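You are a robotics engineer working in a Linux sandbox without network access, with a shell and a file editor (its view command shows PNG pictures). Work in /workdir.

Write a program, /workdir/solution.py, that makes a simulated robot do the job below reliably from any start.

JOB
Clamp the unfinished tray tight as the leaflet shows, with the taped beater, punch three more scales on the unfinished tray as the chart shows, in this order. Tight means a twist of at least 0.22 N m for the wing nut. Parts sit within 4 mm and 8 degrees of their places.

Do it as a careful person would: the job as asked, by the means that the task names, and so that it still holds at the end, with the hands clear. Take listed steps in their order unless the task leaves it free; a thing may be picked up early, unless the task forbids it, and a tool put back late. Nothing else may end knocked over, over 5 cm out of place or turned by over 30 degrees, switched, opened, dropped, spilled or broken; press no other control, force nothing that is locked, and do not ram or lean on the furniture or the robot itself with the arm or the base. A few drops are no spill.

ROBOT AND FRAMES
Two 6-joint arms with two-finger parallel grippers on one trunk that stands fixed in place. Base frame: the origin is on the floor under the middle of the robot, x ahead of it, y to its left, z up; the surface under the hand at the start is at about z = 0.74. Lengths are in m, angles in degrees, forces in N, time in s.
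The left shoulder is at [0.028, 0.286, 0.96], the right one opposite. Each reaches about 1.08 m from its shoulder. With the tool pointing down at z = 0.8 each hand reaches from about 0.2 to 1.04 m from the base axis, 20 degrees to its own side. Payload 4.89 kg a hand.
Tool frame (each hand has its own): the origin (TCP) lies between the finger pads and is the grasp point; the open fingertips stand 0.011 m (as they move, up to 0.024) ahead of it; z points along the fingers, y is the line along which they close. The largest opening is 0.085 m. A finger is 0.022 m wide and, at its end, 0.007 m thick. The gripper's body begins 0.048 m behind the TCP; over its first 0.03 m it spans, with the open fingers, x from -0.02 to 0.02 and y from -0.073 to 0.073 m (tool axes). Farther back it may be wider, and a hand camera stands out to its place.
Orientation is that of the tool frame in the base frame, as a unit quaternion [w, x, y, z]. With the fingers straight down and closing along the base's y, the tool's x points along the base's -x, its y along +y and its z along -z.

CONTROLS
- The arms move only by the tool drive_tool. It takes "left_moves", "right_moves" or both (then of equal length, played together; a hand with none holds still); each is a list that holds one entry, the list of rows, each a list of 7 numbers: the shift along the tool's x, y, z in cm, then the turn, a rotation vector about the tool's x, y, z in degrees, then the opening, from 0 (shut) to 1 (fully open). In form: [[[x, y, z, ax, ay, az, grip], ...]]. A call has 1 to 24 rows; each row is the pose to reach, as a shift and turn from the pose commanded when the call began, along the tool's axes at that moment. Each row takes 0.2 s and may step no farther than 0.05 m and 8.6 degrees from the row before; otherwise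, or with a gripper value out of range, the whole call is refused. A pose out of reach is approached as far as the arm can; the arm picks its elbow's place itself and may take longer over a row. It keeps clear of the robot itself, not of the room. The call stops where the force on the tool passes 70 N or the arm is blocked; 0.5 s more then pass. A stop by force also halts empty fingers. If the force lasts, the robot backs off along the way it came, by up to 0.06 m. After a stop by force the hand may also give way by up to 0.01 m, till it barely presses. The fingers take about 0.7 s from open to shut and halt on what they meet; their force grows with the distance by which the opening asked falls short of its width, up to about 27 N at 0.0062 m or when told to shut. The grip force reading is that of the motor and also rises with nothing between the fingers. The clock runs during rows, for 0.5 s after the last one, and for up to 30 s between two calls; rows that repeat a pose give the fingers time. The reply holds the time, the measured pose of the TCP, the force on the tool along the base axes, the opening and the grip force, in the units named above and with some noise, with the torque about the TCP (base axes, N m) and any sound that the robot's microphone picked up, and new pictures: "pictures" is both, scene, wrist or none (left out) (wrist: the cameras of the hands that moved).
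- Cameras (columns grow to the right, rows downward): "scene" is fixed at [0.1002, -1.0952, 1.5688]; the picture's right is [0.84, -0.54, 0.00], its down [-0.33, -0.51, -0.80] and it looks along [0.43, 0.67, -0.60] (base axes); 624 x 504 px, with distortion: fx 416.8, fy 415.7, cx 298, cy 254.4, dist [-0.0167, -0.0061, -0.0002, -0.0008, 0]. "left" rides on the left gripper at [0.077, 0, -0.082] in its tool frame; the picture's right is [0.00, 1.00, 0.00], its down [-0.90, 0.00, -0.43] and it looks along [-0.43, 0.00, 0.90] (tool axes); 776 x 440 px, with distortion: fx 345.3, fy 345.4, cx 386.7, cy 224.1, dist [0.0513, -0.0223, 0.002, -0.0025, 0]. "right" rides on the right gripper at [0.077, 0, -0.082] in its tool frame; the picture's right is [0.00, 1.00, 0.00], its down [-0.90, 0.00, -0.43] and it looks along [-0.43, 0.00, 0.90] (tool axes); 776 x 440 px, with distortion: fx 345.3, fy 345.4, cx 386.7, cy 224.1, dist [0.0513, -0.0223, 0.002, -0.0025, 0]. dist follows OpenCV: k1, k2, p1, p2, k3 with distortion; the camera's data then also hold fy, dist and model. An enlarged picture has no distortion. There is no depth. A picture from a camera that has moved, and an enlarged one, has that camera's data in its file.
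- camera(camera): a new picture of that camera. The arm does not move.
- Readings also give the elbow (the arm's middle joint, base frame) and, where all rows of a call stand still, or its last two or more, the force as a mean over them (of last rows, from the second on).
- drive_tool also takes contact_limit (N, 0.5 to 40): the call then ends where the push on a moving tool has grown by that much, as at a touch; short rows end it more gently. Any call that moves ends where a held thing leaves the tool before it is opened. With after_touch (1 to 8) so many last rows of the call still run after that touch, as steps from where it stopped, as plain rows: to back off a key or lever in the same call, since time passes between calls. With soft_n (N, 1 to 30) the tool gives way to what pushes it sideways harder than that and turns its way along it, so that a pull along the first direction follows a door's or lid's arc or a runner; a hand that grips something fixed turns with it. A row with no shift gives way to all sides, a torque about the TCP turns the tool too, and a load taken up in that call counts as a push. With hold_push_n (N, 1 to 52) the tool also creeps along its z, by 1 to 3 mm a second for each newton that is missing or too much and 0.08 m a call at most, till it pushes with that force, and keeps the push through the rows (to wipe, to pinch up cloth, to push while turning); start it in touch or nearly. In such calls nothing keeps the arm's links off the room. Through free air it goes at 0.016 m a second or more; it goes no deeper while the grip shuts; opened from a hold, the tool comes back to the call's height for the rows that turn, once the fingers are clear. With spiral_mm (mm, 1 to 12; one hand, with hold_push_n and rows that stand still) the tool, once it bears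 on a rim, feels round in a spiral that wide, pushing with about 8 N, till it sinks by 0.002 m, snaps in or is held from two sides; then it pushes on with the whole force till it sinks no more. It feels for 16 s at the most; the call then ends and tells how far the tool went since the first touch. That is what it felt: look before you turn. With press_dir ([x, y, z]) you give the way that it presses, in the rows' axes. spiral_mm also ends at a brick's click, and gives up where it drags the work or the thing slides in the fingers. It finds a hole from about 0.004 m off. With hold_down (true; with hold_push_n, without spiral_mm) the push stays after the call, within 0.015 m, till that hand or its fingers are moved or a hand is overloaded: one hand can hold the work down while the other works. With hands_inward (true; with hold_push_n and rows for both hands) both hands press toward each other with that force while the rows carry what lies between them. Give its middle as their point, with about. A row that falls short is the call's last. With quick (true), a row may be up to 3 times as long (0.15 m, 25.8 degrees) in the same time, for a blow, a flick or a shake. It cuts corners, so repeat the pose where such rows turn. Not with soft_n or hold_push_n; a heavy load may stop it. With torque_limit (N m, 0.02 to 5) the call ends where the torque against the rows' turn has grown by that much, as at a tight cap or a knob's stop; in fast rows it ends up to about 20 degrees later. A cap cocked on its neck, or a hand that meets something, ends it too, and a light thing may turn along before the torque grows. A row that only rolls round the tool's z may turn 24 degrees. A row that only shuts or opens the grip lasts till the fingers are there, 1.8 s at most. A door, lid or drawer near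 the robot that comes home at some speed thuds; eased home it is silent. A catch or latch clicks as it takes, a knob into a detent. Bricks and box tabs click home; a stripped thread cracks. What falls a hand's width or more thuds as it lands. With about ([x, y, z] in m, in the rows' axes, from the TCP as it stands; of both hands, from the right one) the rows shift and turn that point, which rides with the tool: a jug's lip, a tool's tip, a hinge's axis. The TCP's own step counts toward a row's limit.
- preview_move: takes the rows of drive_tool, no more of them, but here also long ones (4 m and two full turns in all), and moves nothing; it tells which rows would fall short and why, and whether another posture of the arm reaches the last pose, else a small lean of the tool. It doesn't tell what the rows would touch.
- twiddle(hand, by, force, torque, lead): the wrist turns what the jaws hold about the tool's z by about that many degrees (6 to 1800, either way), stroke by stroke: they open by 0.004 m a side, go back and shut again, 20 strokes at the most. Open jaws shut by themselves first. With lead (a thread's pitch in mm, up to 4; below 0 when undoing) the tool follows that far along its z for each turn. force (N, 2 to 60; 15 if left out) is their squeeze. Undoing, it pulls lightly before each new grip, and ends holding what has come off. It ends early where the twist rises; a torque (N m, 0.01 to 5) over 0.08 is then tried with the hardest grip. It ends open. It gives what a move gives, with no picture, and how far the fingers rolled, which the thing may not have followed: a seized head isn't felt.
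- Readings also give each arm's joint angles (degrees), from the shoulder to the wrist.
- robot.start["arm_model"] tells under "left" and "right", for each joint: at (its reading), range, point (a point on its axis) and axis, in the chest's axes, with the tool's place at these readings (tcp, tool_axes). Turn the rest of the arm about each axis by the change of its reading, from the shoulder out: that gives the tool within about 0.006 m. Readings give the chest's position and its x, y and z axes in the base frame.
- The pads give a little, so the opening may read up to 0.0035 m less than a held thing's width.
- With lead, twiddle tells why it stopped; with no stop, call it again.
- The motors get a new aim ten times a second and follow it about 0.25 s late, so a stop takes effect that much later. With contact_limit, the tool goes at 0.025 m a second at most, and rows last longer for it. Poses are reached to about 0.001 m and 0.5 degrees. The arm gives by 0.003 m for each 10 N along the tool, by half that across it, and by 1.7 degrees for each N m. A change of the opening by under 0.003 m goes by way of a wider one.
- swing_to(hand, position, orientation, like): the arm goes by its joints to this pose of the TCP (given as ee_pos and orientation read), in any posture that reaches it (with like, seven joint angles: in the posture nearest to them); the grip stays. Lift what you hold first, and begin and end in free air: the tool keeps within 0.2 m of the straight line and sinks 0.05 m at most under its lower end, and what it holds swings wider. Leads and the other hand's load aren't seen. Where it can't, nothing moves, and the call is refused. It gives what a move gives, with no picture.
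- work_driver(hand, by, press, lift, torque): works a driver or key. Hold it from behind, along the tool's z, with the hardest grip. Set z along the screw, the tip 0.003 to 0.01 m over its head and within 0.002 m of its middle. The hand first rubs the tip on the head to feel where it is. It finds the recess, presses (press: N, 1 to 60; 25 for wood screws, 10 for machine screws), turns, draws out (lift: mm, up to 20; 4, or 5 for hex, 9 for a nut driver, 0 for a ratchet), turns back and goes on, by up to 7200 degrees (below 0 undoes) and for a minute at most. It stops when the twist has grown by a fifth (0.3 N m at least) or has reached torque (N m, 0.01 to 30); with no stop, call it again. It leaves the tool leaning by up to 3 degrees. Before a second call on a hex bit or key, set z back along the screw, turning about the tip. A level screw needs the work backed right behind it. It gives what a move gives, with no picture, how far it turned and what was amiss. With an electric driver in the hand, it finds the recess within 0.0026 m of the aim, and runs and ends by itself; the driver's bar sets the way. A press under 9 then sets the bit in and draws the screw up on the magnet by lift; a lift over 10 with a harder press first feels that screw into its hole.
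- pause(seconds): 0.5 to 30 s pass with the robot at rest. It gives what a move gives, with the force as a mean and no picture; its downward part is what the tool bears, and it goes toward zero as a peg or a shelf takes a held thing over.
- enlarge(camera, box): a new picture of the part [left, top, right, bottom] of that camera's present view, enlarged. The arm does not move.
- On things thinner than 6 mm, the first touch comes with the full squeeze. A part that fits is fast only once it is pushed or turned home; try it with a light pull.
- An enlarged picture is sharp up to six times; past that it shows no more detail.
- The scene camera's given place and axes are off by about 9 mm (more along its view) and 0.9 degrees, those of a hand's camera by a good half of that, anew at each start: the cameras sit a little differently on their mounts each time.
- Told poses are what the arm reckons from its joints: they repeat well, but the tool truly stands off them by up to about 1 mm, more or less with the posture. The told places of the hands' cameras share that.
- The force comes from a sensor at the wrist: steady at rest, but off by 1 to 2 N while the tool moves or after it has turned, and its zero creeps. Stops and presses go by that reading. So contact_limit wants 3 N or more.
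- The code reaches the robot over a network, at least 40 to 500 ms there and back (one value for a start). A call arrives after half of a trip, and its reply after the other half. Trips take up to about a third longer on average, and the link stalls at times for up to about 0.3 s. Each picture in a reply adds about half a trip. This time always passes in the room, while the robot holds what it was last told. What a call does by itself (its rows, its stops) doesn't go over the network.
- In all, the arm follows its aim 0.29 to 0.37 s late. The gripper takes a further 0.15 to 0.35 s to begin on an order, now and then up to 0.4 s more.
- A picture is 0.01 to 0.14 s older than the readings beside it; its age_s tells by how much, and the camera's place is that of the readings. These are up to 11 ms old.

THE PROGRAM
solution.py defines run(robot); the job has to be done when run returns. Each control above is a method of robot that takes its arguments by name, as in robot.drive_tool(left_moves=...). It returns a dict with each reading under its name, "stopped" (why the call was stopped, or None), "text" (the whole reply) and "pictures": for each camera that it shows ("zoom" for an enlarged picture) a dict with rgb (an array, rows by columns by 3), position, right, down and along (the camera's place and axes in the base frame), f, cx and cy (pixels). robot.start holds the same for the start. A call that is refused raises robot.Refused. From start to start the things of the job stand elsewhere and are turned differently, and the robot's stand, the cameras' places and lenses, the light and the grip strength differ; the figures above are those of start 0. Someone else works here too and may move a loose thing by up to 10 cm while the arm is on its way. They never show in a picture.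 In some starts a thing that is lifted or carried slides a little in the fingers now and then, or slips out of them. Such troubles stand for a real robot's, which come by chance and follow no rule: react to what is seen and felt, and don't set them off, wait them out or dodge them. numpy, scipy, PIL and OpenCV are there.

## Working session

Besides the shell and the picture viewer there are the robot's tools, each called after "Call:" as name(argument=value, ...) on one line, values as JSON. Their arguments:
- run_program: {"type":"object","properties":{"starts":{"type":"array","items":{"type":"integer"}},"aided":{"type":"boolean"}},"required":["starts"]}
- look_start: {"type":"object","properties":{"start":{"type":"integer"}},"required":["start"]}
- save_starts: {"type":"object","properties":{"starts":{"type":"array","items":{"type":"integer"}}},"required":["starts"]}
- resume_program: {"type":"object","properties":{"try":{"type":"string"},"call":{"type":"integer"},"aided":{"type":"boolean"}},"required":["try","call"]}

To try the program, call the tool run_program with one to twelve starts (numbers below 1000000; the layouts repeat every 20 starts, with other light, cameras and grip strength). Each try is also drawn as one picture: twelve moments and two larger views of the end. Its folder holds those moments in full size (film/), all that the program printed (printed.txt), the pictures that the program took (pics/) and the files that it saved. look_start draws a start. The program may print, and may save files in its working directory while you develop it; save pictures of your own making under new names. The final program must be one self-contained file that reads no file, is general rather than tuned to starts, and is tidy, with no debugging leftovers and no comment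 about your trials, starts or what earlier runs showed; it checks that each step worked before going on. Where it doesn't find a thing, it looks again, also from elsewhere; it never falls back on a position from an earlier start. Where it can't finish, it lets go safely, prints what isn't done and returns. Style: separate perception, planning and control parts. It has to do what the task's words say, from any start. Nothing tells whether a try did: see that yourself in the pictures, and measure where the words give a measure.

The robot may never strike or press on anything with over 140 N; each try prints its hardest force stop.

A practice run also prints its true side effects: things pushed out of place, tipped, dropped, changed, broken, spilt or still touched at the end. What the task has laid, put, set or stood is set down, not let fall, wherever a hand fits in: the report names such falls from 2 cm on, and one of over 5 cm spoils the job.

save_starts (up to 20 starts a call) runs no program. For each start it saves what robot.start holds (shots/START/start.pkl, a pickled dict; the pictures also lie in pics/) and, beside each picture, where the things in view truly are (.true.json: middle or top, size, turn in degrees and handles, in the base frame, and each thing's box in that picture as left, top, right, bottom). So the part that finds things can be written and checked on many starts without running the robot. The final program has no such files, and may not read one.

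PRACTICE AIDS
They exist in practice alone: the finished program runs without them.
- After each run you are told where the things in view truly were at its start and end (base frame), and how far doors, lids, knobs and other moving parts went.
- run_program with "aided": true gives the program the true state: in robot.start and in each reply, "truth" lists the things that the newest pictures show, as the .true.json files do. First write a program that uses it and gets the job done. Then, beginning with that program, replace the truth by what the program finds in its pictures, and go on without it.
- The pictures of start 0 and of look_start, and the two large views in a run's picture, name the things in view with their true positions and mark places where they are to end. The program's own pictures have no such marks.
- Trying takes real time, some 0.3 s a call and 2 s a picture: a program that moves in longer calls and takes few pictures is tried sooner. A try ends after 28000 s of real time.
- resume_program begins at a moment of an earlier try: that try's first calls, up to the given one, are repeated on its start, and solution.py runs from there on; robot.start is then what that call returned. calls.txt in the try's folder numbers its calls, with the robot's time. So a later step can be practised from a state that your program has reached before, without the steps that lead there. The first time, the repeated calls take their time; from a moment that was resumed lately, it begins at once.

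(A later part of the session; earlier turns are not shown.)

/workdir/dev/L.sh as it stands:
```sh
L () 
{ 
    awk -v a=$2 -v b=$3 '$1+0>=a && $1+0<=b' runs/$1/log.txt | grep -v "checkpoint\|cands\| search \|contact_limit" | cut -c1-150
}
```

```bash
cd /workdir; cat src/d1_skills.py src/d9_job.py
```

```text
# ---- Looking and carrying --------------------------------------------------------------

SURVEY = {"left": [((0.50, 0.10, 1.13), 0, -15), ((0.55, 0.12, 1.13), -85, -15)],
          "right": [((0.42, -0.66, 1.13), 0, -20), ((0.62, -0.68, 1.14), 0, -12), ((0.58, -0.62, 1.14), -90, -8),
                    ((0.58, -0.52, 1.14), 90, -15), ((0.56, -0.20, 1.14), 90, 0), ((0.42, -0.12, 1.14), 0, -25),
                    ((0.56, -0.10, 1.14), -80, -8), ((0.56, -0.10, 1.14), 0, -5)]}
REST = {"left": hand_pose((0.36, 0.56, 1.12)), "right": hand_pose((0.45, -0.66, 1.10))}
FEELS = {"strap": 1, "nut": 1, "punch": 3}


class Worker:
    """Both hands at the bench, with the skills to find, take and set down loose things."""

    def __init__(self, robot):
        readings = dict(robot.start)
        self.left, self.right = Hand(robot, "left", readings), Hand(robot, "right", readings)
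        self.bench = None

    def survey(self):
        """Look over the whole table, calibrate both cameras on its grain, and find all the things."""
        views = {}
        self.right.move(hand_pose(*SURVEY["right"][0]))
        for hand in (self.left, self.right):
            views[hand.side] = []
            for viewpoint in SURVEY[hand.side]:
                hand.move(hand_pose(*viewpoint))
                views[hand.side].append(hand.view())
            if hand is self.left:
                hand.move(REST["left"])
        mounts, agreeing = calibrate(views)
        if agreeing < 200:
            raise Trouble("the views of the table do not agree")
        for hand in (self.left, self.right):
            hand.mount, hand.wood = mounts[hand.side], wood_tint(views[hand.side])
            for view in views[hand.side]:
                view.wood = hand.wood
        self.bench = read_bench(views["left"] + views["right"])
        if self.bench is None:
            raise Trouble("the clamping board is not in view")

    def measure_studs(self):
        """See each stud from two sides: that gives its place, and the camera's error close to the hand."""
        hand, sightings = self.right, []
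        for stud in self.bench.studs:
            outward = bearing(place_of(stud) - hand.arm.base)
            sightings.append([])
            for yaw in sorted((outward - 100, outward + 70), key=lambda a: abs(a - hand.arm.attitude(hand.pose)[2])):
                self.travel(hand, hand_pose(place_of(stud) + 0.06 * Z, yaw, -8))
                sightings[-1].append(hand.view(place_of(stud) - 0.015 * Z, 0.035))
        self.bench.studs, hand.mount = locate_studs(self.bench.studs, sightings, hand.mount)
        first, second = map(place_of, self.bench.studs)
        self.bench.board = shift((first + second) / 2 - STUD_TOP * Z) @ turn(Z, bearing(first - second) - 90)

    def other(self, hand):
        return self.left if hand is self.right else self.right

    def scene(self, hand, parking=False):
        """The bench with the other arm, which is out of the way unless it is loaded or this one parks."""
        other = self.other(hand)
        pose = other.pose if other.load or parking else REST[other.side]
        return self.bench.with_arm(arm_bulk(other.arm, pose, other.load))

    def route(self, hand, goal, room=TRAVEL_ROOM, start=None):
        if hand.load:
            balls, centre = loaded_balls(hand.load, hand.hold, hand.width), place_of(hand.hold)
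        else:
            balls, centre = hand_balls(max(hand.opening, hand.width)), 0 * Z
        scene = self.scene(hand, goal is REST[hand.side])
        return plan_route(scene, hand.arm, hand.pose if start is None else start, goal, balls, centre, room)

    def roundabout_route(self, hand, goal):
        """A route on which the hand does all its turning high over the board."""
        hubs = [shift(place_of(self.bench.board) + 0.33 * Z - place_of(end)) @ end for end in (hand.pose, goal)]
        legs = [self.route(hand, end, LEAST_ROOM, start) for start, end in zip([hand.pose, *hubs], [*hubs, goal])]
        return sum(legs, []) if all(legs) else None

    def travel(self, hand, goal):
        """Go to the goal by a clear route. The other hand gets out of the way first, if it is empty."""
        if not self.other(hand).load and goal is not REST[hand.side]:
            self.park(self.other(hand))
        way = self.route(hand, goal) or self.route(hand, goal, LEAST_ROOM) or self.roundabout_route(hand, goal)
        if way is None:
            raise Trouble(f"there is no clear way for the {hand.side} hand")
        hand.move(*way[:-1])
        if not is_near(way[-2], goal, 0.001, 1):
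            hand.move(goal, step=0.025)

    def park(self, hand):
        if not is_near(hand.pose, REST[hand.side], 0.02, 5):
            self.travel(hand, REST[hand.side])

    def look_round(self, hand, point, distance, radius, count):
        """Views of a place from so many sides, as far as the hand gets there and nothing is in the way."""
        if hand.load:
            raise Trouble(f"the {hand.side} hand is not empty")
        views, balls = [], hand_balls(FULL_OPENING)
        hand.opening = FULL_OPENING
        for yaw in (-70, 10, 90, 160, -140):
            for pose in viewpoints(point, distance, yaw) if len(views) < count else ():
                if (self.bench.sees(place_of(pose @ CAMERA), point)
                        and room_at(self.bench, hand.arm, pose, balls, sink=0.015) > TRAVEL_ROOM
                        and self.route(hand, pose)):
                    self.travel(hand, pose)
                    views.append(hand.view(point, radius))
                    break
        return views

    def inspect(self, hand, thing, guess):
        """Look closely whether a thing lies about here, and take in its exact pose if so."""
        size, count = max(BULKS[thing.kind]), 3 if lies_loose(thing.kind, guess) else 2
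        views = self.look_round(hand, middle_of(thing.kind, guess), 0.24 + size, size + 0.025, count)
        score, pose = examine(self.bench, thing, guess, views)
        thing.lost = score < SURE[thing.kind]
        if not thing.lost:
            thing.pose = pose

    def search(self, hand, thing):
        """Find a thing that is not where it was: near that place first, then all over the table."""
        tried = []
        for place, reach in search_places(self.bench, thing):
            views = self.look_round(hand, place, 0.2 + reach, 1.2 * reach, 3)
            for _, pose in candidates(self.bench, thing, views, (place - reach, place + reach))[:3] if views else ():
                if not any(is_near(pose, other, 0.015, 180) for other in tried):
                    tried.append(pose)
                    self.inspect(hand, thing, pose)
                if not thing.lost:
                    return
        raise DeadEnd(f"the {thing.kind} is nowhere to be seen")

    def confirm(self, hand, thing):
        """Look from where the hand is that a thing lies as believed, and take in its exact pose."""
        view = hand.view(thing.middle(), max(BULKS[thing.kind]) + 0.025)
        score, pose = recheck(self.bench, thing, view)
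        if score < LIKELY:
            thing.lost = True
            raise Trouble(f"the {thing.kind} is no longer where it was")
        thing.pose = pose

    def seize(self, hand, thing, grasp):
        """Go to a thing, see that it is still there, and shut the fingers on it."""
        if hand.load:
            raise Trouble(f"the {hand.side} hand is not empty")
        planned, straight = thing.pose @ grasp.pose, lies_loose(thing.kind, thing.pose)
        thing.failed_grasps.append(planned)
        hand.opening = max(grasp.opening, 0.05) if thing.kind == "strap" and not grasp.cost else grasp.opening
        self.travel(hand, backed(planned, hover(thing), straight))
        if not straight or (hand.looks_down and grasp.cost < LOOSE):
            self.confirm(hand, thing)
        goal = thing.pose @ grasp.pose
        if not is_near(planned, goal, 0.014 if thing.kind == "beater" else 0.006, 10):
            thing.failed_grasps.clear()
            raise Trouble(f"the {thing.kind} lies otherwise than planned for")
        hand.opening = grasp.opening
        hand.move(backed(goal, 0.025, straight), step=0.02)
        if hand.touch(goal, 8.0, 0.004) and not is_near(hand.pose, goal, 0.003, 5):
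            thing.lost = True
            raise Trouble(f"the fingers met something on their way to the {thing.kind}")
        hand.grip(0)
        if not max(0.0012, grasp.width - grasp.give) < hand.width < grasp.width + 0.005:
            thing.lost = True
            hand.grip(grasp.opening)
            raise Trouble(f"the fingers did not close on the {thing.kind} as they should")
        thing.failed_grasps.clear()
        hand.take_load(thing, inverse(hand.pose) @ thing.pose)

    def take(self, hand, thing, grasp):
        self.seize(hand, thing, grasp)
        if lies_loose(thing.kind, thing.pose) and tilt_of(hand.pose) < 175:
            hand.move(backed(hand.pose, HOVER, straight=True), step=0.02)

    def look_at_load(self, hand):
        """See how the held thing sits in the fingers. Gives the view."""
        thing = hand.load
        if thing.kind == "punch":
            view = hand.view(moved(thing.pose, 0.018 * Z), 0.032)
        else:
            view = hand.view(thing.middle(), max(BULKS[thing.kind]) + 0.02)
        pose = refit_held(thing.kind, thing.pose, view)
        if pose is None:
            raise Trouble(f"the {thing.kind} is not held as it should be")
        thing.pose, hand.hold = pose, inverse(hand.pose) @ pose
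        return view

    def lower(self, hand, goal):
        """Lower the held thing till it is borne. A small one that stops early feels for its way."""
        thing = hand.load
        for feel in range(FEELS.get(thing.kind, 0) + 1):
            if feel:
                hand.drive([np.eye(4)] * 2, hold_push_n=5, spiral_mm=5, press_dir=list(-hand.pose[2, :3]))
            hand.touch(raised(hand.pose, goal[2, 3] - thing.pose[2, 3] - 0.008))
            if thing.pose[2, 3] < goal[2, 3] + (0.005 if thing.kind in ("strap", "nut") else 0.009):
                return
        raise Trouble(f"the {thing.kind} does not go down into its place")

    def put(self, hand, goal, opening):
        """Carry the held thing over the goal, set it down, let go, and look at it."""
        thing = hand.load
        above = raised(goal, entry_height(self.bench, thing, goal))
        self.travel(hand, raised(above, 0.012) @ inverse(hand.hold))
        if thing.kind != "tray":
            with contextlib.suppress(Trouble):
                self.look_at_load(hand)
        hand.move(above @ inverse(hand.hold), step=0.01)
        self.lower(hand, goal)
        self.release(hand, opening)
        thing.pose = goal
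        if thing.kind == "tray" or (lies_loose(thing.kind, goal) and not hand.looks_down):
            self.inspect(hand, thing, goal)
        else:
            self.confirm(hand, thing)

    def release(self, hand, opening):
        height = hover(hand.load)
        hand.forget_load()
        hand.grip(opening)
        hand.move(backed(hand.pose, height), step=0.02)

    def transfer(self, hands, thing, goals, makeshift=False):
        """Set a thing at one of the goals with the first of these hands that can. Tells whether one could."""
        for hand in hands:
            plan = plan_transfer(self.scene(hand), hand.arm, thing, goals, makeshift)
            if plan:
                grasp, goal = plan
                self.take(hand, thing, grasp)
                if grasp.cost < LOOSE and not is_upside_down(thing.kind, goal):
                    self.put(hand, goal, grasp.opening)
                else:
                    self.let_go(hand)
                return True
        return False

    def lay_aside(self, thing, benches):
        """Move a thing to a free spot: set right if it can be, else left as it lies."""
        right_way = RESTS.get(thing.kind, [UPRIGHT])[0]
        for lying in (right_way, thing.pose)[is_upside_down(thing.kind, thing.pose):]:
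            if self.transfer((self.right, self.left), thing, aside_goals(benches, thing, lying), makeshift=True):
                return
        thing.lost = True
        raise DeadEnd(f"there is no way to take the {thing.kind}")

    def bring(self, thing, goals, distance, angle, hands=None):
        """One try at setting a thing down at one of its goals; it is laid aside first if it lies badly."""
        def is_there():
            return not thing.lost and not thing.fallen and any(is_near(thing.pose, goal, distance, angle) for goal in goals)

        if thing.lost:
            self.search(self.right, thing)
        if not is_there() and not self.transfer(hands or (self.right,), thing, goals):
            self.lay_aside(thing, [self.bench])
        return is_there()

    def lay_down(self, hand):
        """Set the held thing down on a free part of the table, or where it is if it does not come away."""
        thing, hand.held_width = hand.load, 0
        with contextlib.suppress(Trouble):
            if not hand.touch(raised(hand.pose, 0.02), 20.0):
                height = 0.6 * max(BULKS[thing.kind]) + 0.05
                goals = (raised(goal, height) for goal in dumping_poses(self.bench, thing, hand.pose))
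                self.travel(hand, next((goal for goal in goals if self.route(hand, goal)), hand.pose))
        if hand.load:
            hand.touch(raised(hand.pose, TABLE - hand.pose[2, 3]), 8.0)
            hand.forget_load(lost=True)

    def let_go(self, hand):
        """Leave the hand empty and in free air."""
        if hand.load:
            with contextlib.suppress(Trouble):
                self.lay_down(hand)
        if hand.opening == 0:
            hand.grip(min(hand.width + 0.014, FULL_OPENING))
        if hand.pose[2, 3] < TABLE + 0.2:
            hand.move(backed(hand.pose, HOVER, straight=True), step=0.02)

    def free_hands(self, hands=None):
        for hand in hands or (self.right, self.left):
            with contextlib.suppress(Trouble):
                self.let_go(hand)

    def stand_back(self):
        """End with both hands empty and clear of the work."""
        if self.bench:
            self.free_hands()
            for hand in (self.right, self.left):
                with contextlib.suppress(Trouble):
                    self.park(hand)

    def persist(self, step, *arguments, tries=14, recover=None):
        """Try a step till it tells that it is done; after trouble, free the hands first."""
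        dead_ends = 0
        for _ in range(tries):
            try:
                if step(*arguments):
                    return
            except Trouble as trouble:
                dead_ends += isinstance(trouble, DeadEnd)
                if dead_ends > 1:
                    raise
                print(f"Trying again: {trouble}.")
                (recover or self.free_hands)()
        raise Trouble("it did not work in several tries")


# ---- The job ---------------------------------------------------------------------------

STEPS = ("lay the pad", "lay the tray", "lay the straps", "start the wing nuts", "tighten the wing nuts",
         "punch the first scale", "punch the second scale", "punch the third scale", "put the tools back")


def look_over(worker):
    worker.survey()
    for thing in worker.bench.things:
        if thing.lost:
            worker.search(worker.right, thing)
    worker.measure_studs()
    return True


def actions(worker):
    """What is done for each of the steps."""
    clamping, punching = Clamping(worker), Punching(worker)
    return [clamping.lay_pad, clamping.lay_tray, clamping.lay_straps, clamping.start_nuts, clamping.tighten_nuts,
            *(functools.partial(punching.punch_scale, row) for row in ROWS), punching.put_tools_back]


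def run(robot):
    worker, undone = Worker(robot), list(STEPS)
    try:
        worker.persist(look_over, worker, tries=3)
        for action in actions(worker):
            action()
            undone.pop(0)
    except Trouble as trouble:
        print(f"Giving up: {trouble}.")
    finally:
        worker.stand_back()
        print(f"Not done: {', '.join(undone)}." if undone else "The tray is clamped and three scales are punched.")
```

```bash
cd /workdir; cat src/d3_punch.py src/d0_hand.py
```

```text
# ---- Punching the scales ---------------------------------------------------------------

ROWS = (1, 2, 3)
PUNCH_GRASP = Grasp(hand_pose(0.060 * Z, 0, 55) @ shift(0, 0, -0.012), 0.0122, 0.034)
FREE_SIDE = -45
STRIKING_SPOT, BUTT_SPOT = 0.08, -0.12
SWING = np.array([0.294, 0.147, 0, 0.147]) - 0.082
FIRST_BLOWS, MOST_BLOWS = 3, 9


def beater_over(slot, spot):
    """The level beater, across the left hand and a little away from it, with this spot on the punch."""
    return slot @ turn(Z, 90) @ shift(-spot, -0.006, PUNCH_LENGTH)


def lookout(slot):
    """Where the right hand's camera sees the punch past the beater, between the left hand's fingers."""
    return slot @ hand_pose((0.115, 0.06, 0.153), 90)


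class Punching:
    """The chart's steps. The left hand stands the punch on the tray, the right one swings the beater."""

    def __init__(self, worker):
        self.worker, self.bench, self.left, self.right = worker, worker.bench, worker.left, worker.right
        self.tray, self.punch, self.beater = map(self.bench.one, ("tray", "punch", "beater"))
        self.waiting = self.bench.board @ hand_pose((0.03, -0.45, 0.10), -20)
        self.level_hold, self.blows = None, 0

    def take_beater(self):
        hand, beater = self.right, self.beater
        for _ in range(3):
            if beater.lost:
                self.worker.search(hand, beater)
            if not beater.handled:
                beater.home = beater.pose
            plan = plan_transfer(self.worker.scene(hand), hand.arm, beater, [self.waiting @ DOWN])
            if plan:
                self.worker.take(hand, beater, plan[0])
                self.level_hold = hand.hold
                return self.worker.travel(hand, self.waiting)
            self.worker.lay_aside(beater, [self.bench])
        raise Trouble("the beater cannot be taken by its middle")

    def lay_beater(self, spots):
        hand = self.right
        grasp = Grasp(inverse(hand.hold), hand.width, hand.width + 0.010)
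        for spot in spots + aside_goals([self.bench], self.beater):
            if lane_room(self.worker.scene(hand), hand.arm, grasp, spot, self.beater) > 0.002:
                return self.worker.put(hand, spot, grasp.opening)
        raise Trouble("there is no room to lay the beater down")

    def lay_beater_back(self):
        self.lay_beater(spots_near(self.bench, self.beater, self.beater.home))

    def twist_punch(self, yaw):
        """Turn the punch in its block, pinched at its head, till its round side faces this way."""
        hand, change = self.left, wrap(yaw - yaw_of(self.punch.pose))
        if abs(change) > 8:
            flat = 45 * round((-30 - change / 2 - yaw_of(self.punch.pose)) / 45)
            self.worker.seize(hand, self.punch, Grasp(hand_pose(0.098 * Z, flat), 0.011, 0.03))
            hand.move(hand.pose @ turn(Z, -change))
            self.worker.release(hand, 0.03)

    def take_punch(self):
        """Take the punch with its round side away from the hand; if it faces another way, turn it again."""
        hand = self.left
        for _ in range(4):
            self.twist_punch(FREE_SIDE)
            self.worker.take(hand, self.punch, PUNCH_GRASP)
            views = []
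            for lift in (0.055, 0.045):
                hand.move(raised(hand.pose, lift), step=0.012)
                views.insert(0, self.worker.look_at_load(hand))
            if self.holds_punch_well():
                hand.hold = hand.hold @ turn(Z, read_spin(self.punch.pose, views))
            if self.holds_punch_well():
                return
            self.stand_punch_back()
        raise Trouble("the punch does not come to face the right way")

    def holds_punch_well(self):
        return is_near(inverse(self.left.hold), PUNCH_GRASP.pose, 0.010, 12)

    def check_punch_grip(self):
        if not self.holds_punch_well():
            raise Trouble("the punch has slid in the fingers")

    def stand_punch_back(self):
        yaw = FREE_SIDE + yaw_of(PUNCH_GRASP.pose @ self.left.hold)
        self.worker.put(self.left, self.punch.home @ turn(Z, yaw), PUNCH_GRASP.opening)

    def house_punch(self):
        """One try at having the punch stand in its block, wherever it has got to."""
        home = self.punch.home
        if self.punch.lost:
            self.worker.inspect(self.right, self.punch, home @ turn(Z, FREE_SIDE))
            self.punch.fallen = False
        return self.worker.bring(self.punch, any_yaw(home, 45), 0.005, 30, (self.left, self.right))

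    def take_tools(self):
        if not self.left.load:
            self.worker.persist(self.house_punch)
        if not self.right.load:
            self.take_beater()
        if not self.left.load:
            self.take_punch()

    def put_tools_down(self):
        """Put both tools back; failing that, set them down where there is room."""
        if self.left.load and self.right.load:
            with contextlib.suppress(Trouble):
                self.worker.travel(self.right, self.waiting)
        for hand, put_back in ((self.left, self.stand_punch_back), (self.right, self.lay_beater_back)):
            with contextlib.suppress(Trouble):
                if hand.load:
                    put_back()
            self.worker.free_hands((hand,))

    def punch_stands(self, slot, distance):
        """Look past the beater whether the punch stands upright and this near to a slot."""
        hand = self.right
        if not is_near(hand.pose, lookout(slot), 0.005, 2):
            hand.move(lookout(slot))
        view = hand.view(place_of(slot) + 0.045 * Z, 0.05)
        view.hide(self.beater.pose, [self.beater.skin], 0.002)
        tie_to_tray(view, self.tray.pose)
        score, pose = locate_punch(self.punch.pose, view, slot)
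        if score < 0.35:
            raise Trouble("the punch is not where the fingers should hold it")
        self.punch.pose, self.left.hold = pose, inverse(self.left.pose) @ pose
        self.check_punch_grip()
        return is_near(pose, slot, distance, 3)

    def stand_punch(self, slot):
        """Stand the punch upright on a slot, lightly pressed on, and see that it is truly there."""
        hand = self.left
        for height in (0.014, 0.004, 0.004, 0.004, 0.004):
            standing = slot @ inverse(hand.hold)
            hand.move(raised(hand.pose, 0.004), raised(standing, height), step=0.012)
            hand.settle()
            if not hand.follow([raised(standing, z) for z in np.arange(height, -0.008, -0.0011)], contact_limit=3.0):
                raise Trouble("the punch does not meet the tray")
            hand.follow([raised(hand.pose, -0.001)])
            if self.punch_stands(slot, 0.0007):
                return
        raise Trouble("the punch does not come to stand on its place")

    def press_beater(self, slot, spot):
        """Level the beater between the fingers by easing this spot of it onto the punch."""
        hand = self.right
        press = beater_over(slot, spot) @ inverse(self.level_hold)
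        above = raised(press, 0.12)
        hand.move(raised(hand.pose, above[2, 3] - hand.pose[2, 3]), above, press, press, raised(press, 0.04))

    def grip_is_good(self):
        """Whether the beater still lies level, and deep enough between the fingers, to take a blow."""
        hand = self.right
        self.worker.look_at_load(hand)
        first, now = inverse(self.level_hold), inverse(hand.hold)
        return is_near(first, now, 0.02, 14) and now[2, 3] - first[2, 3] < 0.008

    def renew_grip(self, slot):
        """Lay the beater down and take it anew, if it has slid."""
        if not self.grip_is_good():
            self.lay_beater([])
            self.take_beater()
            self.worker.travel(self.right, lookout(slot))
            if not self.grip_is_good():
                raise Trouble("the beater slides in the fingers")

    def strike(self, slot):
        """One blow. It knocks the beater's head up between the fingers, so its butt is pressed back after."""
        hand = self.right
        contact = beater_over(slot, STRIKING_SPOT) @ inverse(hand.hold)
        swing = [raised(contact, height) @ turn(Y, -150 * height) for height in SWING]
        hand.move(raised(hand.pose, 0.03), swing[0])
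        hand.settle()
        self.left.check_load()
        if hand.follow(swing[1:], quick=True):
            raise Trouble("the blow was stopped")
        self.blows += 1
        self.left.check_load()
        self.press_beater(slot, BUTT_SPOT)
        hand.move(lookout(slot))

    def is_cut(self, slot, neighbour):
        """Lift the punch and look whether the cut is as wide as that of the finished scale beside it.

        A reflection in the tray can hide the cuts, so it may take a look from another side.
        """
        hand = self.left
        for aside in (0, 0.035, -0.035):
            hand.move(slot @ shift(0, aside, 0.03) @ inverse(hand.hold), step=0.015)
            view = hand.view((place_of(slot) + place_of(neighbour)) / 2, 0.014)
            tie_to_tray(view, self.tray.pose)
            if cut_width(view, slot) > 0.72 * max(cut_width(view, neighbour), 0.00075):
                return True
        return False

    def cut_scale(self, slot, neighbour):
        """Strike a few blows and look; again if the cut is faint."""
        self.take_tools()
        self.worker.travel(self.left, raised(slot, 0.04) @ inverse(self.left.hold))
        self.worker.look_at_load(self.left)
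        self.check_punch_grip()
        self.worker.travel(self.right, lookout(slot))
        while self.blows < FIRST_BLOWS or not self.is_cut(slot, neighbour):
            if self.blows >= MOST_BLOWS:
                print("A cut still looks faint after many blows.")
                break
            for blow in range(max(FIRST_BLOWS - self.blows, 2)):
                self.renew_grip(slot)
                if blow == 0 or not self.punch_stands(slot, 0.001):
                    self.stand_punch(slot)
                self.strike(slot)
        return True

    def punch_scale(self, row):
        """Add a scale at the clockwise end of a row."""
        last, self.blows = FIELD_SPANS[row][0], 0
        slots = [self.tray.pose @ slot_pose(row, index) for index in (last - 1, last)]
        self.worker.persist(self.cut_scale, *slots, recover=self.put_tools_down)

    def tools_are_home(self):
        if not self.house_punch():
            return False
        self.twist_punch(yaw_of(self.punch.home))
        return self.worker.bring(self.beater, spots_near(self.bench, self.beater, self.beater.home), 0.012, 10)

    def put_tools_back(self):
        self.put_tools_down()
        self.worker.persist(self.tools_are_home)


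# ======================================================================================
# Control
# ======================================================================================


class Trouble(Exception):
    """A step did not go as it should; it may be tried again."""


class DeadEnd(Trouble):
    """Trouble that is worth only one more try."""


class Hand:
    """One arm, with its gripper and its camera."""

    def __init__(self, robot, side, readings):
        self.robot, self.side, self.readings = robot, side, readings
        self.arm = Arm(side, robot.start)
        self.opening = FULL_OPENING
        self.mount = self.wood = None
        self.load = self.hold = self.held_width = None

    def reading(self, name):
        return np.array(self.readings[f"{self.side}_{name}"], float)

    @property
    def pose(self):
        pose = shift(self.reading("ee_pos"))
        pose[:3, :3] = Rotation.from_quat(np.roll(self.reading("orientation"), -1)).as_matrix()
        return pose

    @property
    def width(self):
        return float(self.reading("width"))

    @property
    def looks_down(self):
        return tilt_of(self.pose @ CAMERA) > 130

    def drive(self, changes, openings=None, **options):
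        """One call through these changes of the present pose. Tells whether something stopped it."""
        rows = [[float(value) for value in (*100 * place_of(change), *turn_of(change), opening / FULL_OPENING)]
                for change, opening in zip(changes, openings or itertools.repeat(self.opening))]
        try:
            self.readings.update(self.robot.drive_tool(**{f"{self.side}_moves": [rows]}, **options))
        except self.robot.Refused as refusal:
            raise Trouble(f"a move was refused: {refusal}") from refusal
        if self.load:
            self.check_load()
        return bool(self.readings["stopped"])

    def check_load(self):
        thing, before = self.load, self.load.middle()
        thing.pose = self.pose @ self.hold
        if "left the tool" in (self.readings["stopped"] or ""):
            self.readings.update(self.robot.pause(seconds=1.0), stopped="slip")
        if self.width < 0.0012:
            thing.pose = shift(np.clip((before - thing.middle()) / 2, -0.06, 0.06)) @ thing.pose
            self.forget_load(lost=True)
            raise Trouble(f"the {thing.kind} slipped out of the fingers")
        if self.width < self.held_width - 0.005:
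            self.held_width = self.width
            raise Trouble(f"the {thing.kind} has turned in the fingers")

    def follow(self, poses, **options):
        for first in range(0, len(poses), 22):
            if first and not is_near(self.pose, poses[first - 1], 0.012, 4):
                raise Trouble(f"the {self.side} hand fell short on its way")
            here = inverse(self.pose)
            if self.drive([here @ pose for pose in poses[first:first + 22]], **options):
                return True
        return False

    def move(self, *way, step=0.04):
        """Go through free air by these way points."""
        centre = place_of(self.hold) if self.load else 0 * Z
        step = min(step, 0.03) if self.load else step
        poses = []
        for start, goal in zip((self.pose, *way), way):
            poses += self.arm.glide(start, goal, step, centre)
        if self.follow(poses + [way[-1]]):
            raise Trouble(f"the {self.side} hand was stopped on its way")
        if not is_near(self.pose, way[-1], 0.01, 4):
            raise Trouble(f"the {self.side} hand fell short of its goal")

    def touch(self, goal, force=5.0, step=0.0025):
        """Feel the way to the goal. Tells whether the tool met something."""
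        return self.follow(self.arm.glide(self.pose, goal, step) + [goal], contact_limit=force)

    def settle(self):
        self.drive([np.eye(4)])

    def grip(self, opening):
        self.opening = opening
        self.settle()

    def take_load(self, thing, hold):
        self.load, self.hold, self.held_width = thing, hold, self.width
        thing.held = thing.handled = True

    def forget_load(self, lost=False):
        self.load.lost = self.load.fallen = lost
        self.load.held, self.load = False, None

    def view(self, point=None, radius=None):
        """A picture from this hand's camera: all of it, or enlarged to this radius round a point."""
        if point is None:
            picture = self.robot.camera(camera=self.side)["pictures"][self.side]
        else:
            whole = self.robot.start["pictures"][self.side]
            size = np.array(whole["rgb"].shape[1::-1])
            x, y, depth = moved(inverse(self.pose @ CAMERA @ self.mount), point)
            half = size * np.clip(whole["f"] * radius / depth / size[1], 1 / 12, 1 / 2)
            middle = np.clip(whole["f"] * np.array([x, y]) / depth + (whole["cx"], whole["cy"]), half, size - half)
            corners = [int(value) for value in (*middle - half, *middle + half)]
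            picture = self.robot.enlarge(camera=self.side, box=corners)["pictures"]["zoom"]
        return View(picture, self.reading("ee_pos"), self.width, self.mount, self.wood)
```

```bash
cd /workdir; . dev/L.sh; L 049_start102 690 830 | head -90
```

```text
 691.1   touch False left [ 0.7  0.5 -0.1] F [ 0.3 -0.2  0.1]
 691.1  nut 274 67.07273056696354 err[0.1 0.2 0.1] yaw-0.0 tilt 0.0/0
 692.7    call 276 ['torque_limit'] stopped in row 9 (right hand): the torque grew by the amount asked; the commanded pose is now the measured one 
 699.2    call 280 [] stopped in row 2 (right hand): the held thing left the tool; the commanded pose is now the measured one 
 702.1 tighten 281 0.48 35 | -128:0.00 -158:-0.01 -171:0.11 -173:0.24 -175:0.37 -177:0.47 -160:-0.01
 711.1  inspect 285 tray 1.26 (506.4,-80.2,784.0 y-89.7 t0.0) err[ 0.4 -0.2  0. ] yaw0.3 tilt 0.0/0 
 725.2  confirm 288 beater 0.42 (538.5,182.8,740.0 y166.5 t0.0) err[-1.5 -0.2  0. ] yaw-0.5 tilt 0.0/0 !the beater is no longer where it was
 725.2 take 288 beater (492.9,224.3,873.5 y-8.6 t156.0) w 0.0704 cost 5 !the beater is no longer where it was
 725.2 Trying again: the beater is no longer where it was.
 760.9  inspect 301 beater 0.44 LOST err[-1.5 -0.2  0. ] yaw-0.5 tilt 0.0/0 
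 772.0  inspect 305 beater 0.48 (539.2,183.3,740.0 y166.4 t0.0) err[-0.8  0.3  0. ] yaw-0.6 tilt 0.0/0 
 781.5  confirm 307 beater 0.55 (538.0,183.1,740.0 y166.3 t0.0) err[-2.   0.1  0. ] yaw-0.7 tilt 0.0/0 
 786.7   touch False left [0.1 0.3 0.3] F [0.3 0.2 0.2]
 788.8 take 310 beater (486.3,200.1,771.8 y171.2 t155.9) w 0.0488 cost 5 
 788.8    call 311 [] stopped in row 14 (right hand): the force on the tool passed its limit at 92 N (the readings are from after th 
 792.7 put 311 (520.0,-800.0,740.0 y45.0 t0.0) !the right hand was stopped on its way
 792.7 Trying again: the right hand was stopped on its way.
 795.1 put 312 (539.2,183.3,740.0 y166.4 t0.0) !the right hand fell short of its goal
 798.1   touch False left [ 1.3  1.4 -1.1] F [ 0.   0.1 -2.9]
 798.1    call 314 [] stopped in row 10 (right hand): the held thing left the tool; the commanded pose is now the measured one 
```

```bash
cd /workdir; . dev/L.sh; L 049_start102 798 1000 | head -70; ls runs/049_start102; sed -n 305,316p runs/049_start102/calls.txt | cut -c1-300
```

```text
 798.1   touch False left [ 1.3  1.4 -1.1] F [ 0.   0.1 -2.9]
 798.1    call 314 [] stopped in row 10 (right hand): the held thing left the tool; the commanded pose is now the measured one 
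 884.1  inspect 342 beater 0.44 LOST err[21.7 27.8 73.6] yaw-64.8 tilt 0.6/10 
 897.5  inspect 346 beater 0.53 (631.5,164.8,836.6 y50.5 t6.1) err[107.5 132.2  17.5] yaw179.5 tilt 6.1/10 
 904.9  confirm 348 beater 0.58 (628.3,164.1,836.6 y51.6 t6.1) err[104.3 131.5  17.5] yaw-179.4 tilt 6.1/10 
 909.8   touch False left [ 0.3  0.1 -0.1] F [ 0.1  0.3 -0.3]
 912.0 take 351 beater (616.6,146.7,856.3 y-128.1 t176.5) w 0.0467 cost 0 
 927.0  confirm 356 punch 1.00 (689.8,80.6,748.0 y-0.1 t0.0) err[0.8 0.6 0. ] yaw-0.1 tilt 0.0/2 
 931.6   touch False left [-0.2  0.2  0.1] F [1.  0.5 1. ]
 933.0 take 359 punch (689.6,80.7,846.1 y179.7 t180.0) w 0.0099 cost 0 
 943.5  confirm 365 punch 1.00 (689.5,80.5,748.0 y-44.7 t0.1) err[ 0.5 -0.4  0. ] yaw0.3 tilt 0.1/2 
 948.0   touch False left [ 0.3 -0.2  0.3] F [ 0.3  0.1 -0.3]
 949.6 take 368 punch (682.8,87.3,815.3 y135.1 t124.7) w 0.0125 cost 0 
 951.8  load 370 punch slid [ 0.2 -0.   0.1] 0.0 err[ 0.7 -0.5  0.2] yaw0.3 tilt 0.1/2
 954.1  load 372 punch slid [0. 0. 0.] 0.0 err[ 0.5 -1.5 -0.3] yaw0.3 tilt 0.1/2
 954.1  spin 372 0
 960.5  load 375 punch slid [-0.1  0.  -0.1] 0.0 err[-0.8 -1.4 -0.1] yaw0.1 tilt 0.5/2
 964.3  load 377 beater slid [  7.5  -0.5 -16.8] 40.1 err[ 95.5 -61.4 112.9] yaw-179.9 tilt 45.3/45
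 964.3 Trying again: there is no room to lay the beater down.
 976.5  load 382 punch slid [ 0.2 -0.   0.1] 0.0 err[ 0.4 -1.   0.5] yaw-0.1 tilt 0.2/2
 982.1   touch True left [ 0.6  0.2 22.1] F [ 0.3 -0.8  0.4]
 982.1    call 385 ['hold_push_n', 'spiral_mm', 'press_dir'] stopped in row 2 (left hand): it sank and bears again, or is held from two sides; the com
 988.8   touch True left [-0.1  0.   7.6] F [ 0.6  0.  -0.4]
 992.0  confirm 389 punch 1.00 (689.8,80.6,748.0 y-45.0 t0.0) err[ 0.8 -1.4  0. ] yaw-0.0 tilt 0.0/3 
 992.0 put 389 (689.8,80.6,748.0 y-45.0 t0.0) 
 997.2   touch False left [ 0.4 -0.4 -0.4] F [-0.7  0.  -3.2]
calls.txt
film
film.png
log.txt
pics
printed.txt
solution.py
states.pkl
views.pkl
wall.png
305 772.2 s enlarge
306 781.5 s drive_tool
307 781.7 s enlarge
308 784.1 s drive_tool
309 786.7 s drive_tool
310 788.8 s drive_tool
311 792.7 s drive_tool
312 795.1 s drive_tool
313 798.1 s drive_tool
314 800.9 s drive_tool
315 802.5 s pause
316 804.1 s drive_tool
```

```bash
cd /workdir; cat dev/log.py; cat dev/lib.py
```

```text
# ================= DEV ONLY =================
import pickle, time, traceback
np.set_printoptions(precision=4,suppress=True,linewidth=200)
D=dict(n=0,views={},truth=[],log=[],W=None)
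def log(*a,show=False):
    t=D['W'].right.readings['time_s'] if D['W'] else 0
    s=f'{t:6.1f} '+' '.join(str(x) for x in a); D['log'].append(s)
    if show: print(s)
def ps(T): return f'({T[0,3]*1000:.1f},{T[1,3]*1000:.1f},{T[2,3]*1000:.1f} y{yaw_of(T):.1f} t{tilt_of(T):.1f})'
def terr(th):
    c=[t for t in D['truth'] if th.kind in t['name']]
    if not c: return 'no truth'
    t=min(c,key=lambda t:np.linalg.norm(t['centre']-th.middle()))
    return f"err{((th.middle()-t['centre'])*1000).round(1)} yaw{wrap(yaw_of(th.pose)-t['yaw'],180 if th.kind in('nut','strap') else 360):.1f} tilt {tilt_of(th.pose):.1f}/{t['tilt']}"
class Spy:
    def __init__(s,r): s.r=r; s.start=r.start; s.Refused=r.Refused
    def __getattr__(s,n):
        def f(**k):
            if D.get('over'): raise Abort('time')
            D['n']+=1; o=getattr(s.r,n)(**k)
            if o.get('time_s',0)>D.get('cap',2600): D['over']=1
            if n in('camera','enlarge'): D['truth']=o.get('truth') or []; D['pic']=list(o['pictures'].values())[0]
            ex=[l for l in o['text'].split('\n') if l.startswith('heard')]
            if o.get('stopped') or ex: log('   call',D['n'],[x for x in k if 'moves' not in x],(o['stopped'] or '')[:110],ex or '')
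            return o
        return f
def patch(cls,name,after=None,before=None):
    f=getattr(cls,name)
    def g(*a,**k):
        if before: before(*a,**k)
        r=None
        try: r=f(*a,**k); return r
        except Trouble as e: r='!'+str(e); raise
        finally:
            if after: after(r,*a,**k)
    setattr(cls,name,g)
def keep(v,h,*a,**k):
    p=dict(D['pic']); p['rgb']=cv2.imencode('.png',np.asarray(p['rgb'],np.uint8))[1]
    D['views'][D['n']]=dict(pic=p,args=(h.reading('ee_pos'),h.width,h.mount,h.wood),side=h.side,truth=D['truth'],things=[(t.kind,t.pose) for t in D['W'].bench.things] if D['W'].bench else [])
patch(Worker,'__init__',lambda r,w,*a:D.update(W=w))
patch(Hand,'view',keep)
patch(Worker,'survey',lambda r,w:log('survey',r,*[f'{t.kind}{"LOST" if t.lost else ps(t.pose)}' for t in w.bench.things],'fronts',(np.percentile(w.bench.fronts,[0,100])-w.bench.board[0,3]).round(3)))
patch(Worker,'measure_studs',lambda r,w:log('studs',r,*map(ps,w.bench.studs),ps(w.bench.board)))
patch(Worker,'confirm',lambda r,w,h,t:log(' confirm',D['n'],t.kind,f'{D.get("score",0):.2f}',ps(t.pose),terr(t),r or ''))
patch(Worker,'look_at_load',lambda r,w,h:log(' load',D['n'],h.load.kind,'slid',(1000*(h.hold-D['hold'])[:3,3]).round(1),f'{apart(h.hold,D["hold"])[1]:.1f}',terr(h.load)),lambda w,h:D.update(hold=h.hold))
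patch(Worker,'seize',lambda r,w,h,t,g:log('take',D['n'],t.kind,ps(h.pose),'w',h.width,'cost',g.cost,r or ''))
patch(Worker,'put',lambda r,w,h,g,*a:log('put',D['n'],ps(g),r or ''))
patch(Worker,'search',lambda r,w,h,t:log('search',D['n'],t.kind,ps(t.pose),terr(t),r or ''))
patch(Hand,'touch',lambda r,h,g,*a,**k:log('  touch',r,'left',(1000*(h.pose-g)[:3,3]).round(1),'F',h.reading('ft_force')))
patch(Clamping,'reach_nut',lambda r,c,n,*a:log(' nut',D['n'],r,terr(n)))
patch(Clamping,'run_down',lambda r,c,n,s:log('run_down',D['n'],r,f'{(n.pose[2,3]-s[2,3])*1000:.1f}'))
patch(Clamping,'tighten',lambda r,c,n,s,m:log('tighten',D['n'],r,m,'|',*D.pop('tq',[])))
def _dr(r,h,ch,*a,**k):
    if h.opening==.028 and len(ch)>2: D.setdefault('tq',[]).append(f"{yaw_of(h.pose):.0f}:{h.reading('ft_torque')[2]:.2f}")
    elif k.get('torque_limit'): log('  roll',f'{yaw_of(h.pose):.1f}','w',h.width,'F',h.reading('ft_force'),'T',h.reading('ft_torque'))
patch(Hand,'drive',_dr)
_refit=recheck
def recheck(*a,**k):
    r=_refit(*a,**k); D['score']=r[0]; return r
_run=run
def run(robot):
    t0=time.process_time()
    try: (globals().get('experiment') or _run)(Spy(robot))
    except Abort: log('ABORT',show=True)
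    except Exception as e: log('EXC',traceback.format_exc()); print('EXC',traceback.extract_tb(e.__traceback__)[-1].name,repr(e)[:150])
    log('end calls',D['n'],f'cpu {time.process_time()-t0:.0f}',show=True)
    open('log.txt','w').write('\n'.join(D['log'])+'\n'); pickle.dump(D['views'],open('views.pkl','wb')); pickle.dump(D['states'],open('states.pkl','wb'))
patch(Worker,'inspect',lambda r,w,h,t,g:log(' inspect',D['n'],t.kind,f'{D.get("score",0):.2f}','LOST' if t.lost else ps(t.pose),terr(t),r or ''))
_examine=examine
def examine(*a,**k):
    r=_examine(*a,**k); D['score']=r[0]; return r
import builtins,collections
D['said']=collections.Counter(); D['states']={}
class Abort(BaseException): pass
def print(*a):
    s=' '.join(map(str,a))
    if s.startswith('Trying'):
        log(s); D['said'][s]+=1; s=f"{D['W'].right.readings['time_s']:.0f} {s[14:]}"
    builtins.print(s)
    if max(D['said'].values(),default=0)>=D.get('repeat',4) and 'slipped' not in D['said'].most_common(1)[0][0]: D['said'].clear(); raise Abort(s)
def checkpoint(name):
    w=D['W']; b=dict(w.bench.__dict__); b['things']=[dict(kind=t.kind,home=t.home,pose=t.pose,held=t.held,lost=t.lost) for t in w.bench.things]; b.pop('grid'); b['inland']=b['inland']>0
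    D['states'][name]=dict(n=D['n'],bench=b,hands={h.side:dict(opening=h.opening,mount=h.mount,wood=h.wood,hold=h.hold,held_width=h.held_width,load=h.load and h.load.kind) for h in(w.left,w.right)})
    log('== checkpoint',name,D['n'])
for _n in('lay_tray','start_nuts','tighten_nuts'): patch(Clamping,_n,lambda r,c,_n=_n:checkpoint(_n))
_cand=candidates
def candidates(b,t,v,r):
    F=_cand(b,t,v,r)
    if t.kind in SMALL: log(' cands',D['n'],*[f'{s:.2f}{ps(p)}' for s,p in F[:3]]); checkpoint('search%d'%D['n'])
    return F
_lp=locate_punch
def locate_punch(pose,view,slot):
    r=_lp(pose,view,slot); t=Thing('punch',r[1]); L=D['W'].left
    D['views'][D['n']]['extra']=dict(holder=L.pose,width=L.width,slot=slot)
    log(' punch',D['n'],f'{r[0]:.2f}','off',(1000*(inverse(slot)@r[1])[:3,3]).round(1),'moved',(1000*(r[1]-pose)[:3,3]@slot[:3,:3]).round(1),'tie',(1000*(view.pose-view.tool@CAMERA@D['W'].right.mount)[:2,3]).round(1),terr(t),'F',L.reading('ft_force'))
    return r
_cw=cut_width
def cut_width(v,s):
    r=_cw(v,s); log(' cut',D['n'],f'{r*1000:.2f}'); D['views'][D['n']].setdefault('extra',dict(cut=s)); return r
patch(Punching,'strike',lambda r,p,s:log('strike',D['n'],r or ''))
patch(Punching,'take_tools',lambda r,p:checkpoint('tools%d'%D['n']))
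_rs=read_spin
def read_spin(p,v):
    r=_rs(p,v); log(' spin',D['n'],r); D['views'][D['n']]['extra']=dict(spin=r); return r
import glob,pickle,time,sys,os
import numpy as np
np.set_printoptions(precision=4,suppress=True,linewidth=170)
for _f in sorted(glob.glob('/workdir/src/*.py')): exec(compile(open(_f).read(),_f,'exec'))
S37=[20,21,22,23,26,29,30,31,32,33,35,38]
def raw37(s): return pickle.load(open(f'/workdir/runs/037_start{s}/o.pkl','rb'))
def load37(s):
    d=raw37(s); m=pickle.load(open(f'/workdir/runs/037_start{s}/mount.pkl','rb'))
    return {n:View(p,p['tool'][:3,3],p['width'],m['left' if n in('l0','l1') else 'right']) for n,p in d.items() if n!='truth'},d
def u8(a,lo=0,hi=255):
    a=np.clip((np.asarray(a,float)-lo)/(hi-lo)*255,0,255).astype(np.uint8); return np.ascontiguousarray(np.dstack([a]*3) if a.ndim==2 else a)
def mont(ims,cols,name='a',W=1600,labels=None):
    w=W//cols; h=int(max(i.shape[0]/i.shape[1] for i in ims)*w); out=[]
    for k,i in enumerate(ims):
        i=cv2.resize(u8(i),(w,int(w*i.shape[0]/i.shape[1])),interpolation=cv2.INTER_AREA if i.shape[1]>w else cv2.INTER_LINEAR); o=np.zeros((h,w,3),np.uint8); o[:len(i)]=i[:h]
        if labels: cv2.putText(o,str(labels[k]),(3,14),0,.45,(0,255,0),1)
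        out.append(o)
    while len(out)%cols: out.append(out[0]*0)
    cv2.imwrite(f'/workdir/view/{name}.png',np.vstack([np.hstack(out[i:i+cols]) for i in range(0,len(out),cols)])[...,::-1])
def dots(im,px,c=(0,255,0),r=1):
    for p in np.reshape(px,(-1,2)):
        if abs(p).max()<5000: cv2.circle(im,(int(p[0]*16),int(p[1]*16)),int(r*16),c,-1,cv2.LINE_AA,4)
    return im
def load37(s):
    d=raw37(s); m=pickle.load(open(f'/workdir/runs/037_start{s}/mount.pkl','rb'))
    V={n:View(p,p['tool'][:3,3],p['width'],m['left' if n in('l0','l1') else 'right']) for n,p in d.items() if n!='truth'}
    w=wood_tint([V[f'r{i}'] for i in range(8)]); wl=wood_tint([V['l0'],V['l1']])
    for n,v in V.items(): v.wood=wl if n in('l0','l1') else w
    return V,d
def tpose(t): return shift(t['centre'][:2],t['foot_top_z'][0])@turn(Z,t['yaw'])
def draw(v,shape,pose,im=None,c=(0,255,0),r=1,crop=None):
    im=u8(v.rgb*(.6+.4*v.clear[...,None])) if im is None else im; P=[]
    for cue,p,n in shape.outline(pose,v): P.append(v.project(moved(pose,p))); dots(im,P[-1],c,r)
    if crop and P:
        P=np.vstack(P); m=(P.min(0)+P.max(0))/2; h=int(np.ptp(P,axis=0).max()*crop); im=cv2.getRectSubPix(im,(h,h),tuple(map(float,m)))
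    return im
import json
def true_bench(s):
    th={}
    for c in ['scene','left','right']:
        for t in json.load(open(f'/workdir/shots/{s}/pics/000_{c}.true.json'))['things']: th[(t['name'],str(t.get('centre')))]=t
    T=[t for t in th.values() if t['name'].split()[-1] in BULKS]
    P=[t for t in T if 'punch' in t['name']]
    if not P: return None,None
    P=P[0]['centre']; B=shift(P[0]-.184,P[1]-.16,TABLE); g=Grid(*BENCH,.005); x,y=g.xy[...,0],g.xy[...,1]
    b=Bench(B,g,(x>B[0,3]-.2)&(x<B[0,3]+.58)&(y<B[1,3]+.34)); b.block=shift(P[:2],TABLE); b.things=[Thing(t['name'].split()[-1],tpose(t)) for t in T]
    b.note_tall_things((x>B[0,3]+.58)|((x>B[0,3]+.36)&(abs(y-B[1,3])<.22)))
    return b,pickle.load(open(f'/workdir/shots/{s}/start.pkl','rb'))
def runviews(run,s):
    d=pickle.load(open(f'/workdir/runs/{run:03d}_start{s}/views.pkl','rb')); out={}
    for n,e in d.items():
        p=dict(e['pic']); p['rgb']=cv2.imdecode(p['rgb'],1); v=View(p,*e['args']); v.truth=e['truth']; v.things=e['things']; v.side=e['side']; v.extra=e.get('extra'); out[n]=v
    return out
def vtruth(v,kind,near=None):
    c=[t for t in v.truth if kind in t['name']]; near=place_of(v.tool) if near is None else near
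    return min(c,key=lambda t:np.linalg.norm(t['centre']-near))

def loadpv(f='pv44.pkl'):
    out={}
    for k,d in pickle.load(open('/workdir/dev/'+f,'rb')).items():
        v=View.__new__(View); v.__dict__.update(d); v.rgb=v.rgb.astype(np.float32); out[k]=v
    return out
def survey_views(run,s):
    V=runviews(run,s); sv=list(V.values())[:10]; st=pickle.load(open(f'/workdir/runs/{run:03d}_start{s}/states.pkl','rb'))
    ms={}
    for n,e in pickle.load(open(f'/workdir/runs/{run:03d}_start{s}/views.pkl','rb')).items():
        if e['args'][2] is not None: ms.setdefault(e['side'],e['args'][2:])
    sv=[v for v in sv if v.side in ms]
    for v in sv: v.wood=ms[v.side][1]; v.set_mount(ms[v.side][0])
    return sv,st,V
def state_bench(run,s,name='tighten_nuts'):
    d=dict(pickle.load(open(f'/workdir/runs/{run:03d}_start{s}/states.pkl','rb'))[name]['bench']); b=Bench(d['board'],Grid(*BENCH,.005),d.pop('inland'))
    T=d.pop('things'); b.__dict__.update(d)
    for t in T: b.things.append(Thing(t['kind'],t['pose'])); b.things[-1].home=t['home']
    return b
def arms(s):
    st=pickle.load(open(f'/workdir/shots/{s%20}/start.pkl','rb')); return Arm('left',st),Arm('right',st)

def mkview(e):
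    p=dict(e['pic']); p['rgb']=cv2.imdecode(p['rgb'],1); v=View(p,*e['args']); v.truth=e['truth']; v.side=e['side']; return v
def mkbench(d):
    d=dict(d); b=Bench(d['board'],Grid(*BENCH,.005),d.pop('inland')); T=d.pop('things'); b.__dict__.update(d)
    for t in T: b.things.append(Thing(t['kind'],t['pose'])); b.things[-1].home=t['home']
    return b
_DR={}
def drop(i,f='drops46.pkl'):
    if f not in _DR: _DR[f]=pickle.load(open('/workdir/dev/'+f,'rb'))
    c=_DR[f][i]; b=mkbench(c['state']['bench']); th=b.things[c['state']['index']]; th.lost=True
    return b,th,[mkview(e) for e in c['far']],[mkview(e) for e in c['near']],c['state']['truth']
def crop(v,p,r,im=None):
    h=int(2*r/v.pixel_size(p)); return cv2.getRectSubPix(u8(v.rgb) if im is None else im,(h,h),tuple(map(float,v.project(p))))

def spinset():
    out=[]
    for d,n,a,b in pickle.load(open('/workdir/dev/sp47.pkl','rb')):
        V=[mkview(a),mkview(b)]; p=[p for k,p in b['things'] if k=='punch'][0]; p=V[0].tool@inverse(V[1].tool)@p
        out.append((d[-2:]+'.'+str(n),p,V,45*round(wrap(vtruth(V[0],'punch')['yaw']-yaw_of(p))/45)))
    for k,v in loadpv('lp44.pkl').items():
        p=[p for kk,p in v.things if kk=='punch'][0]
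        if v.opening>.02 or v.opening<.005 or p[2,3]<.79: continue
        try: out.append(('%d.%d'%k,p,[v],45*round(wrap(vtruth(v,'punch')['yaw']-yaw_of(p))/45)))
        except Exception: pass
    return out
```

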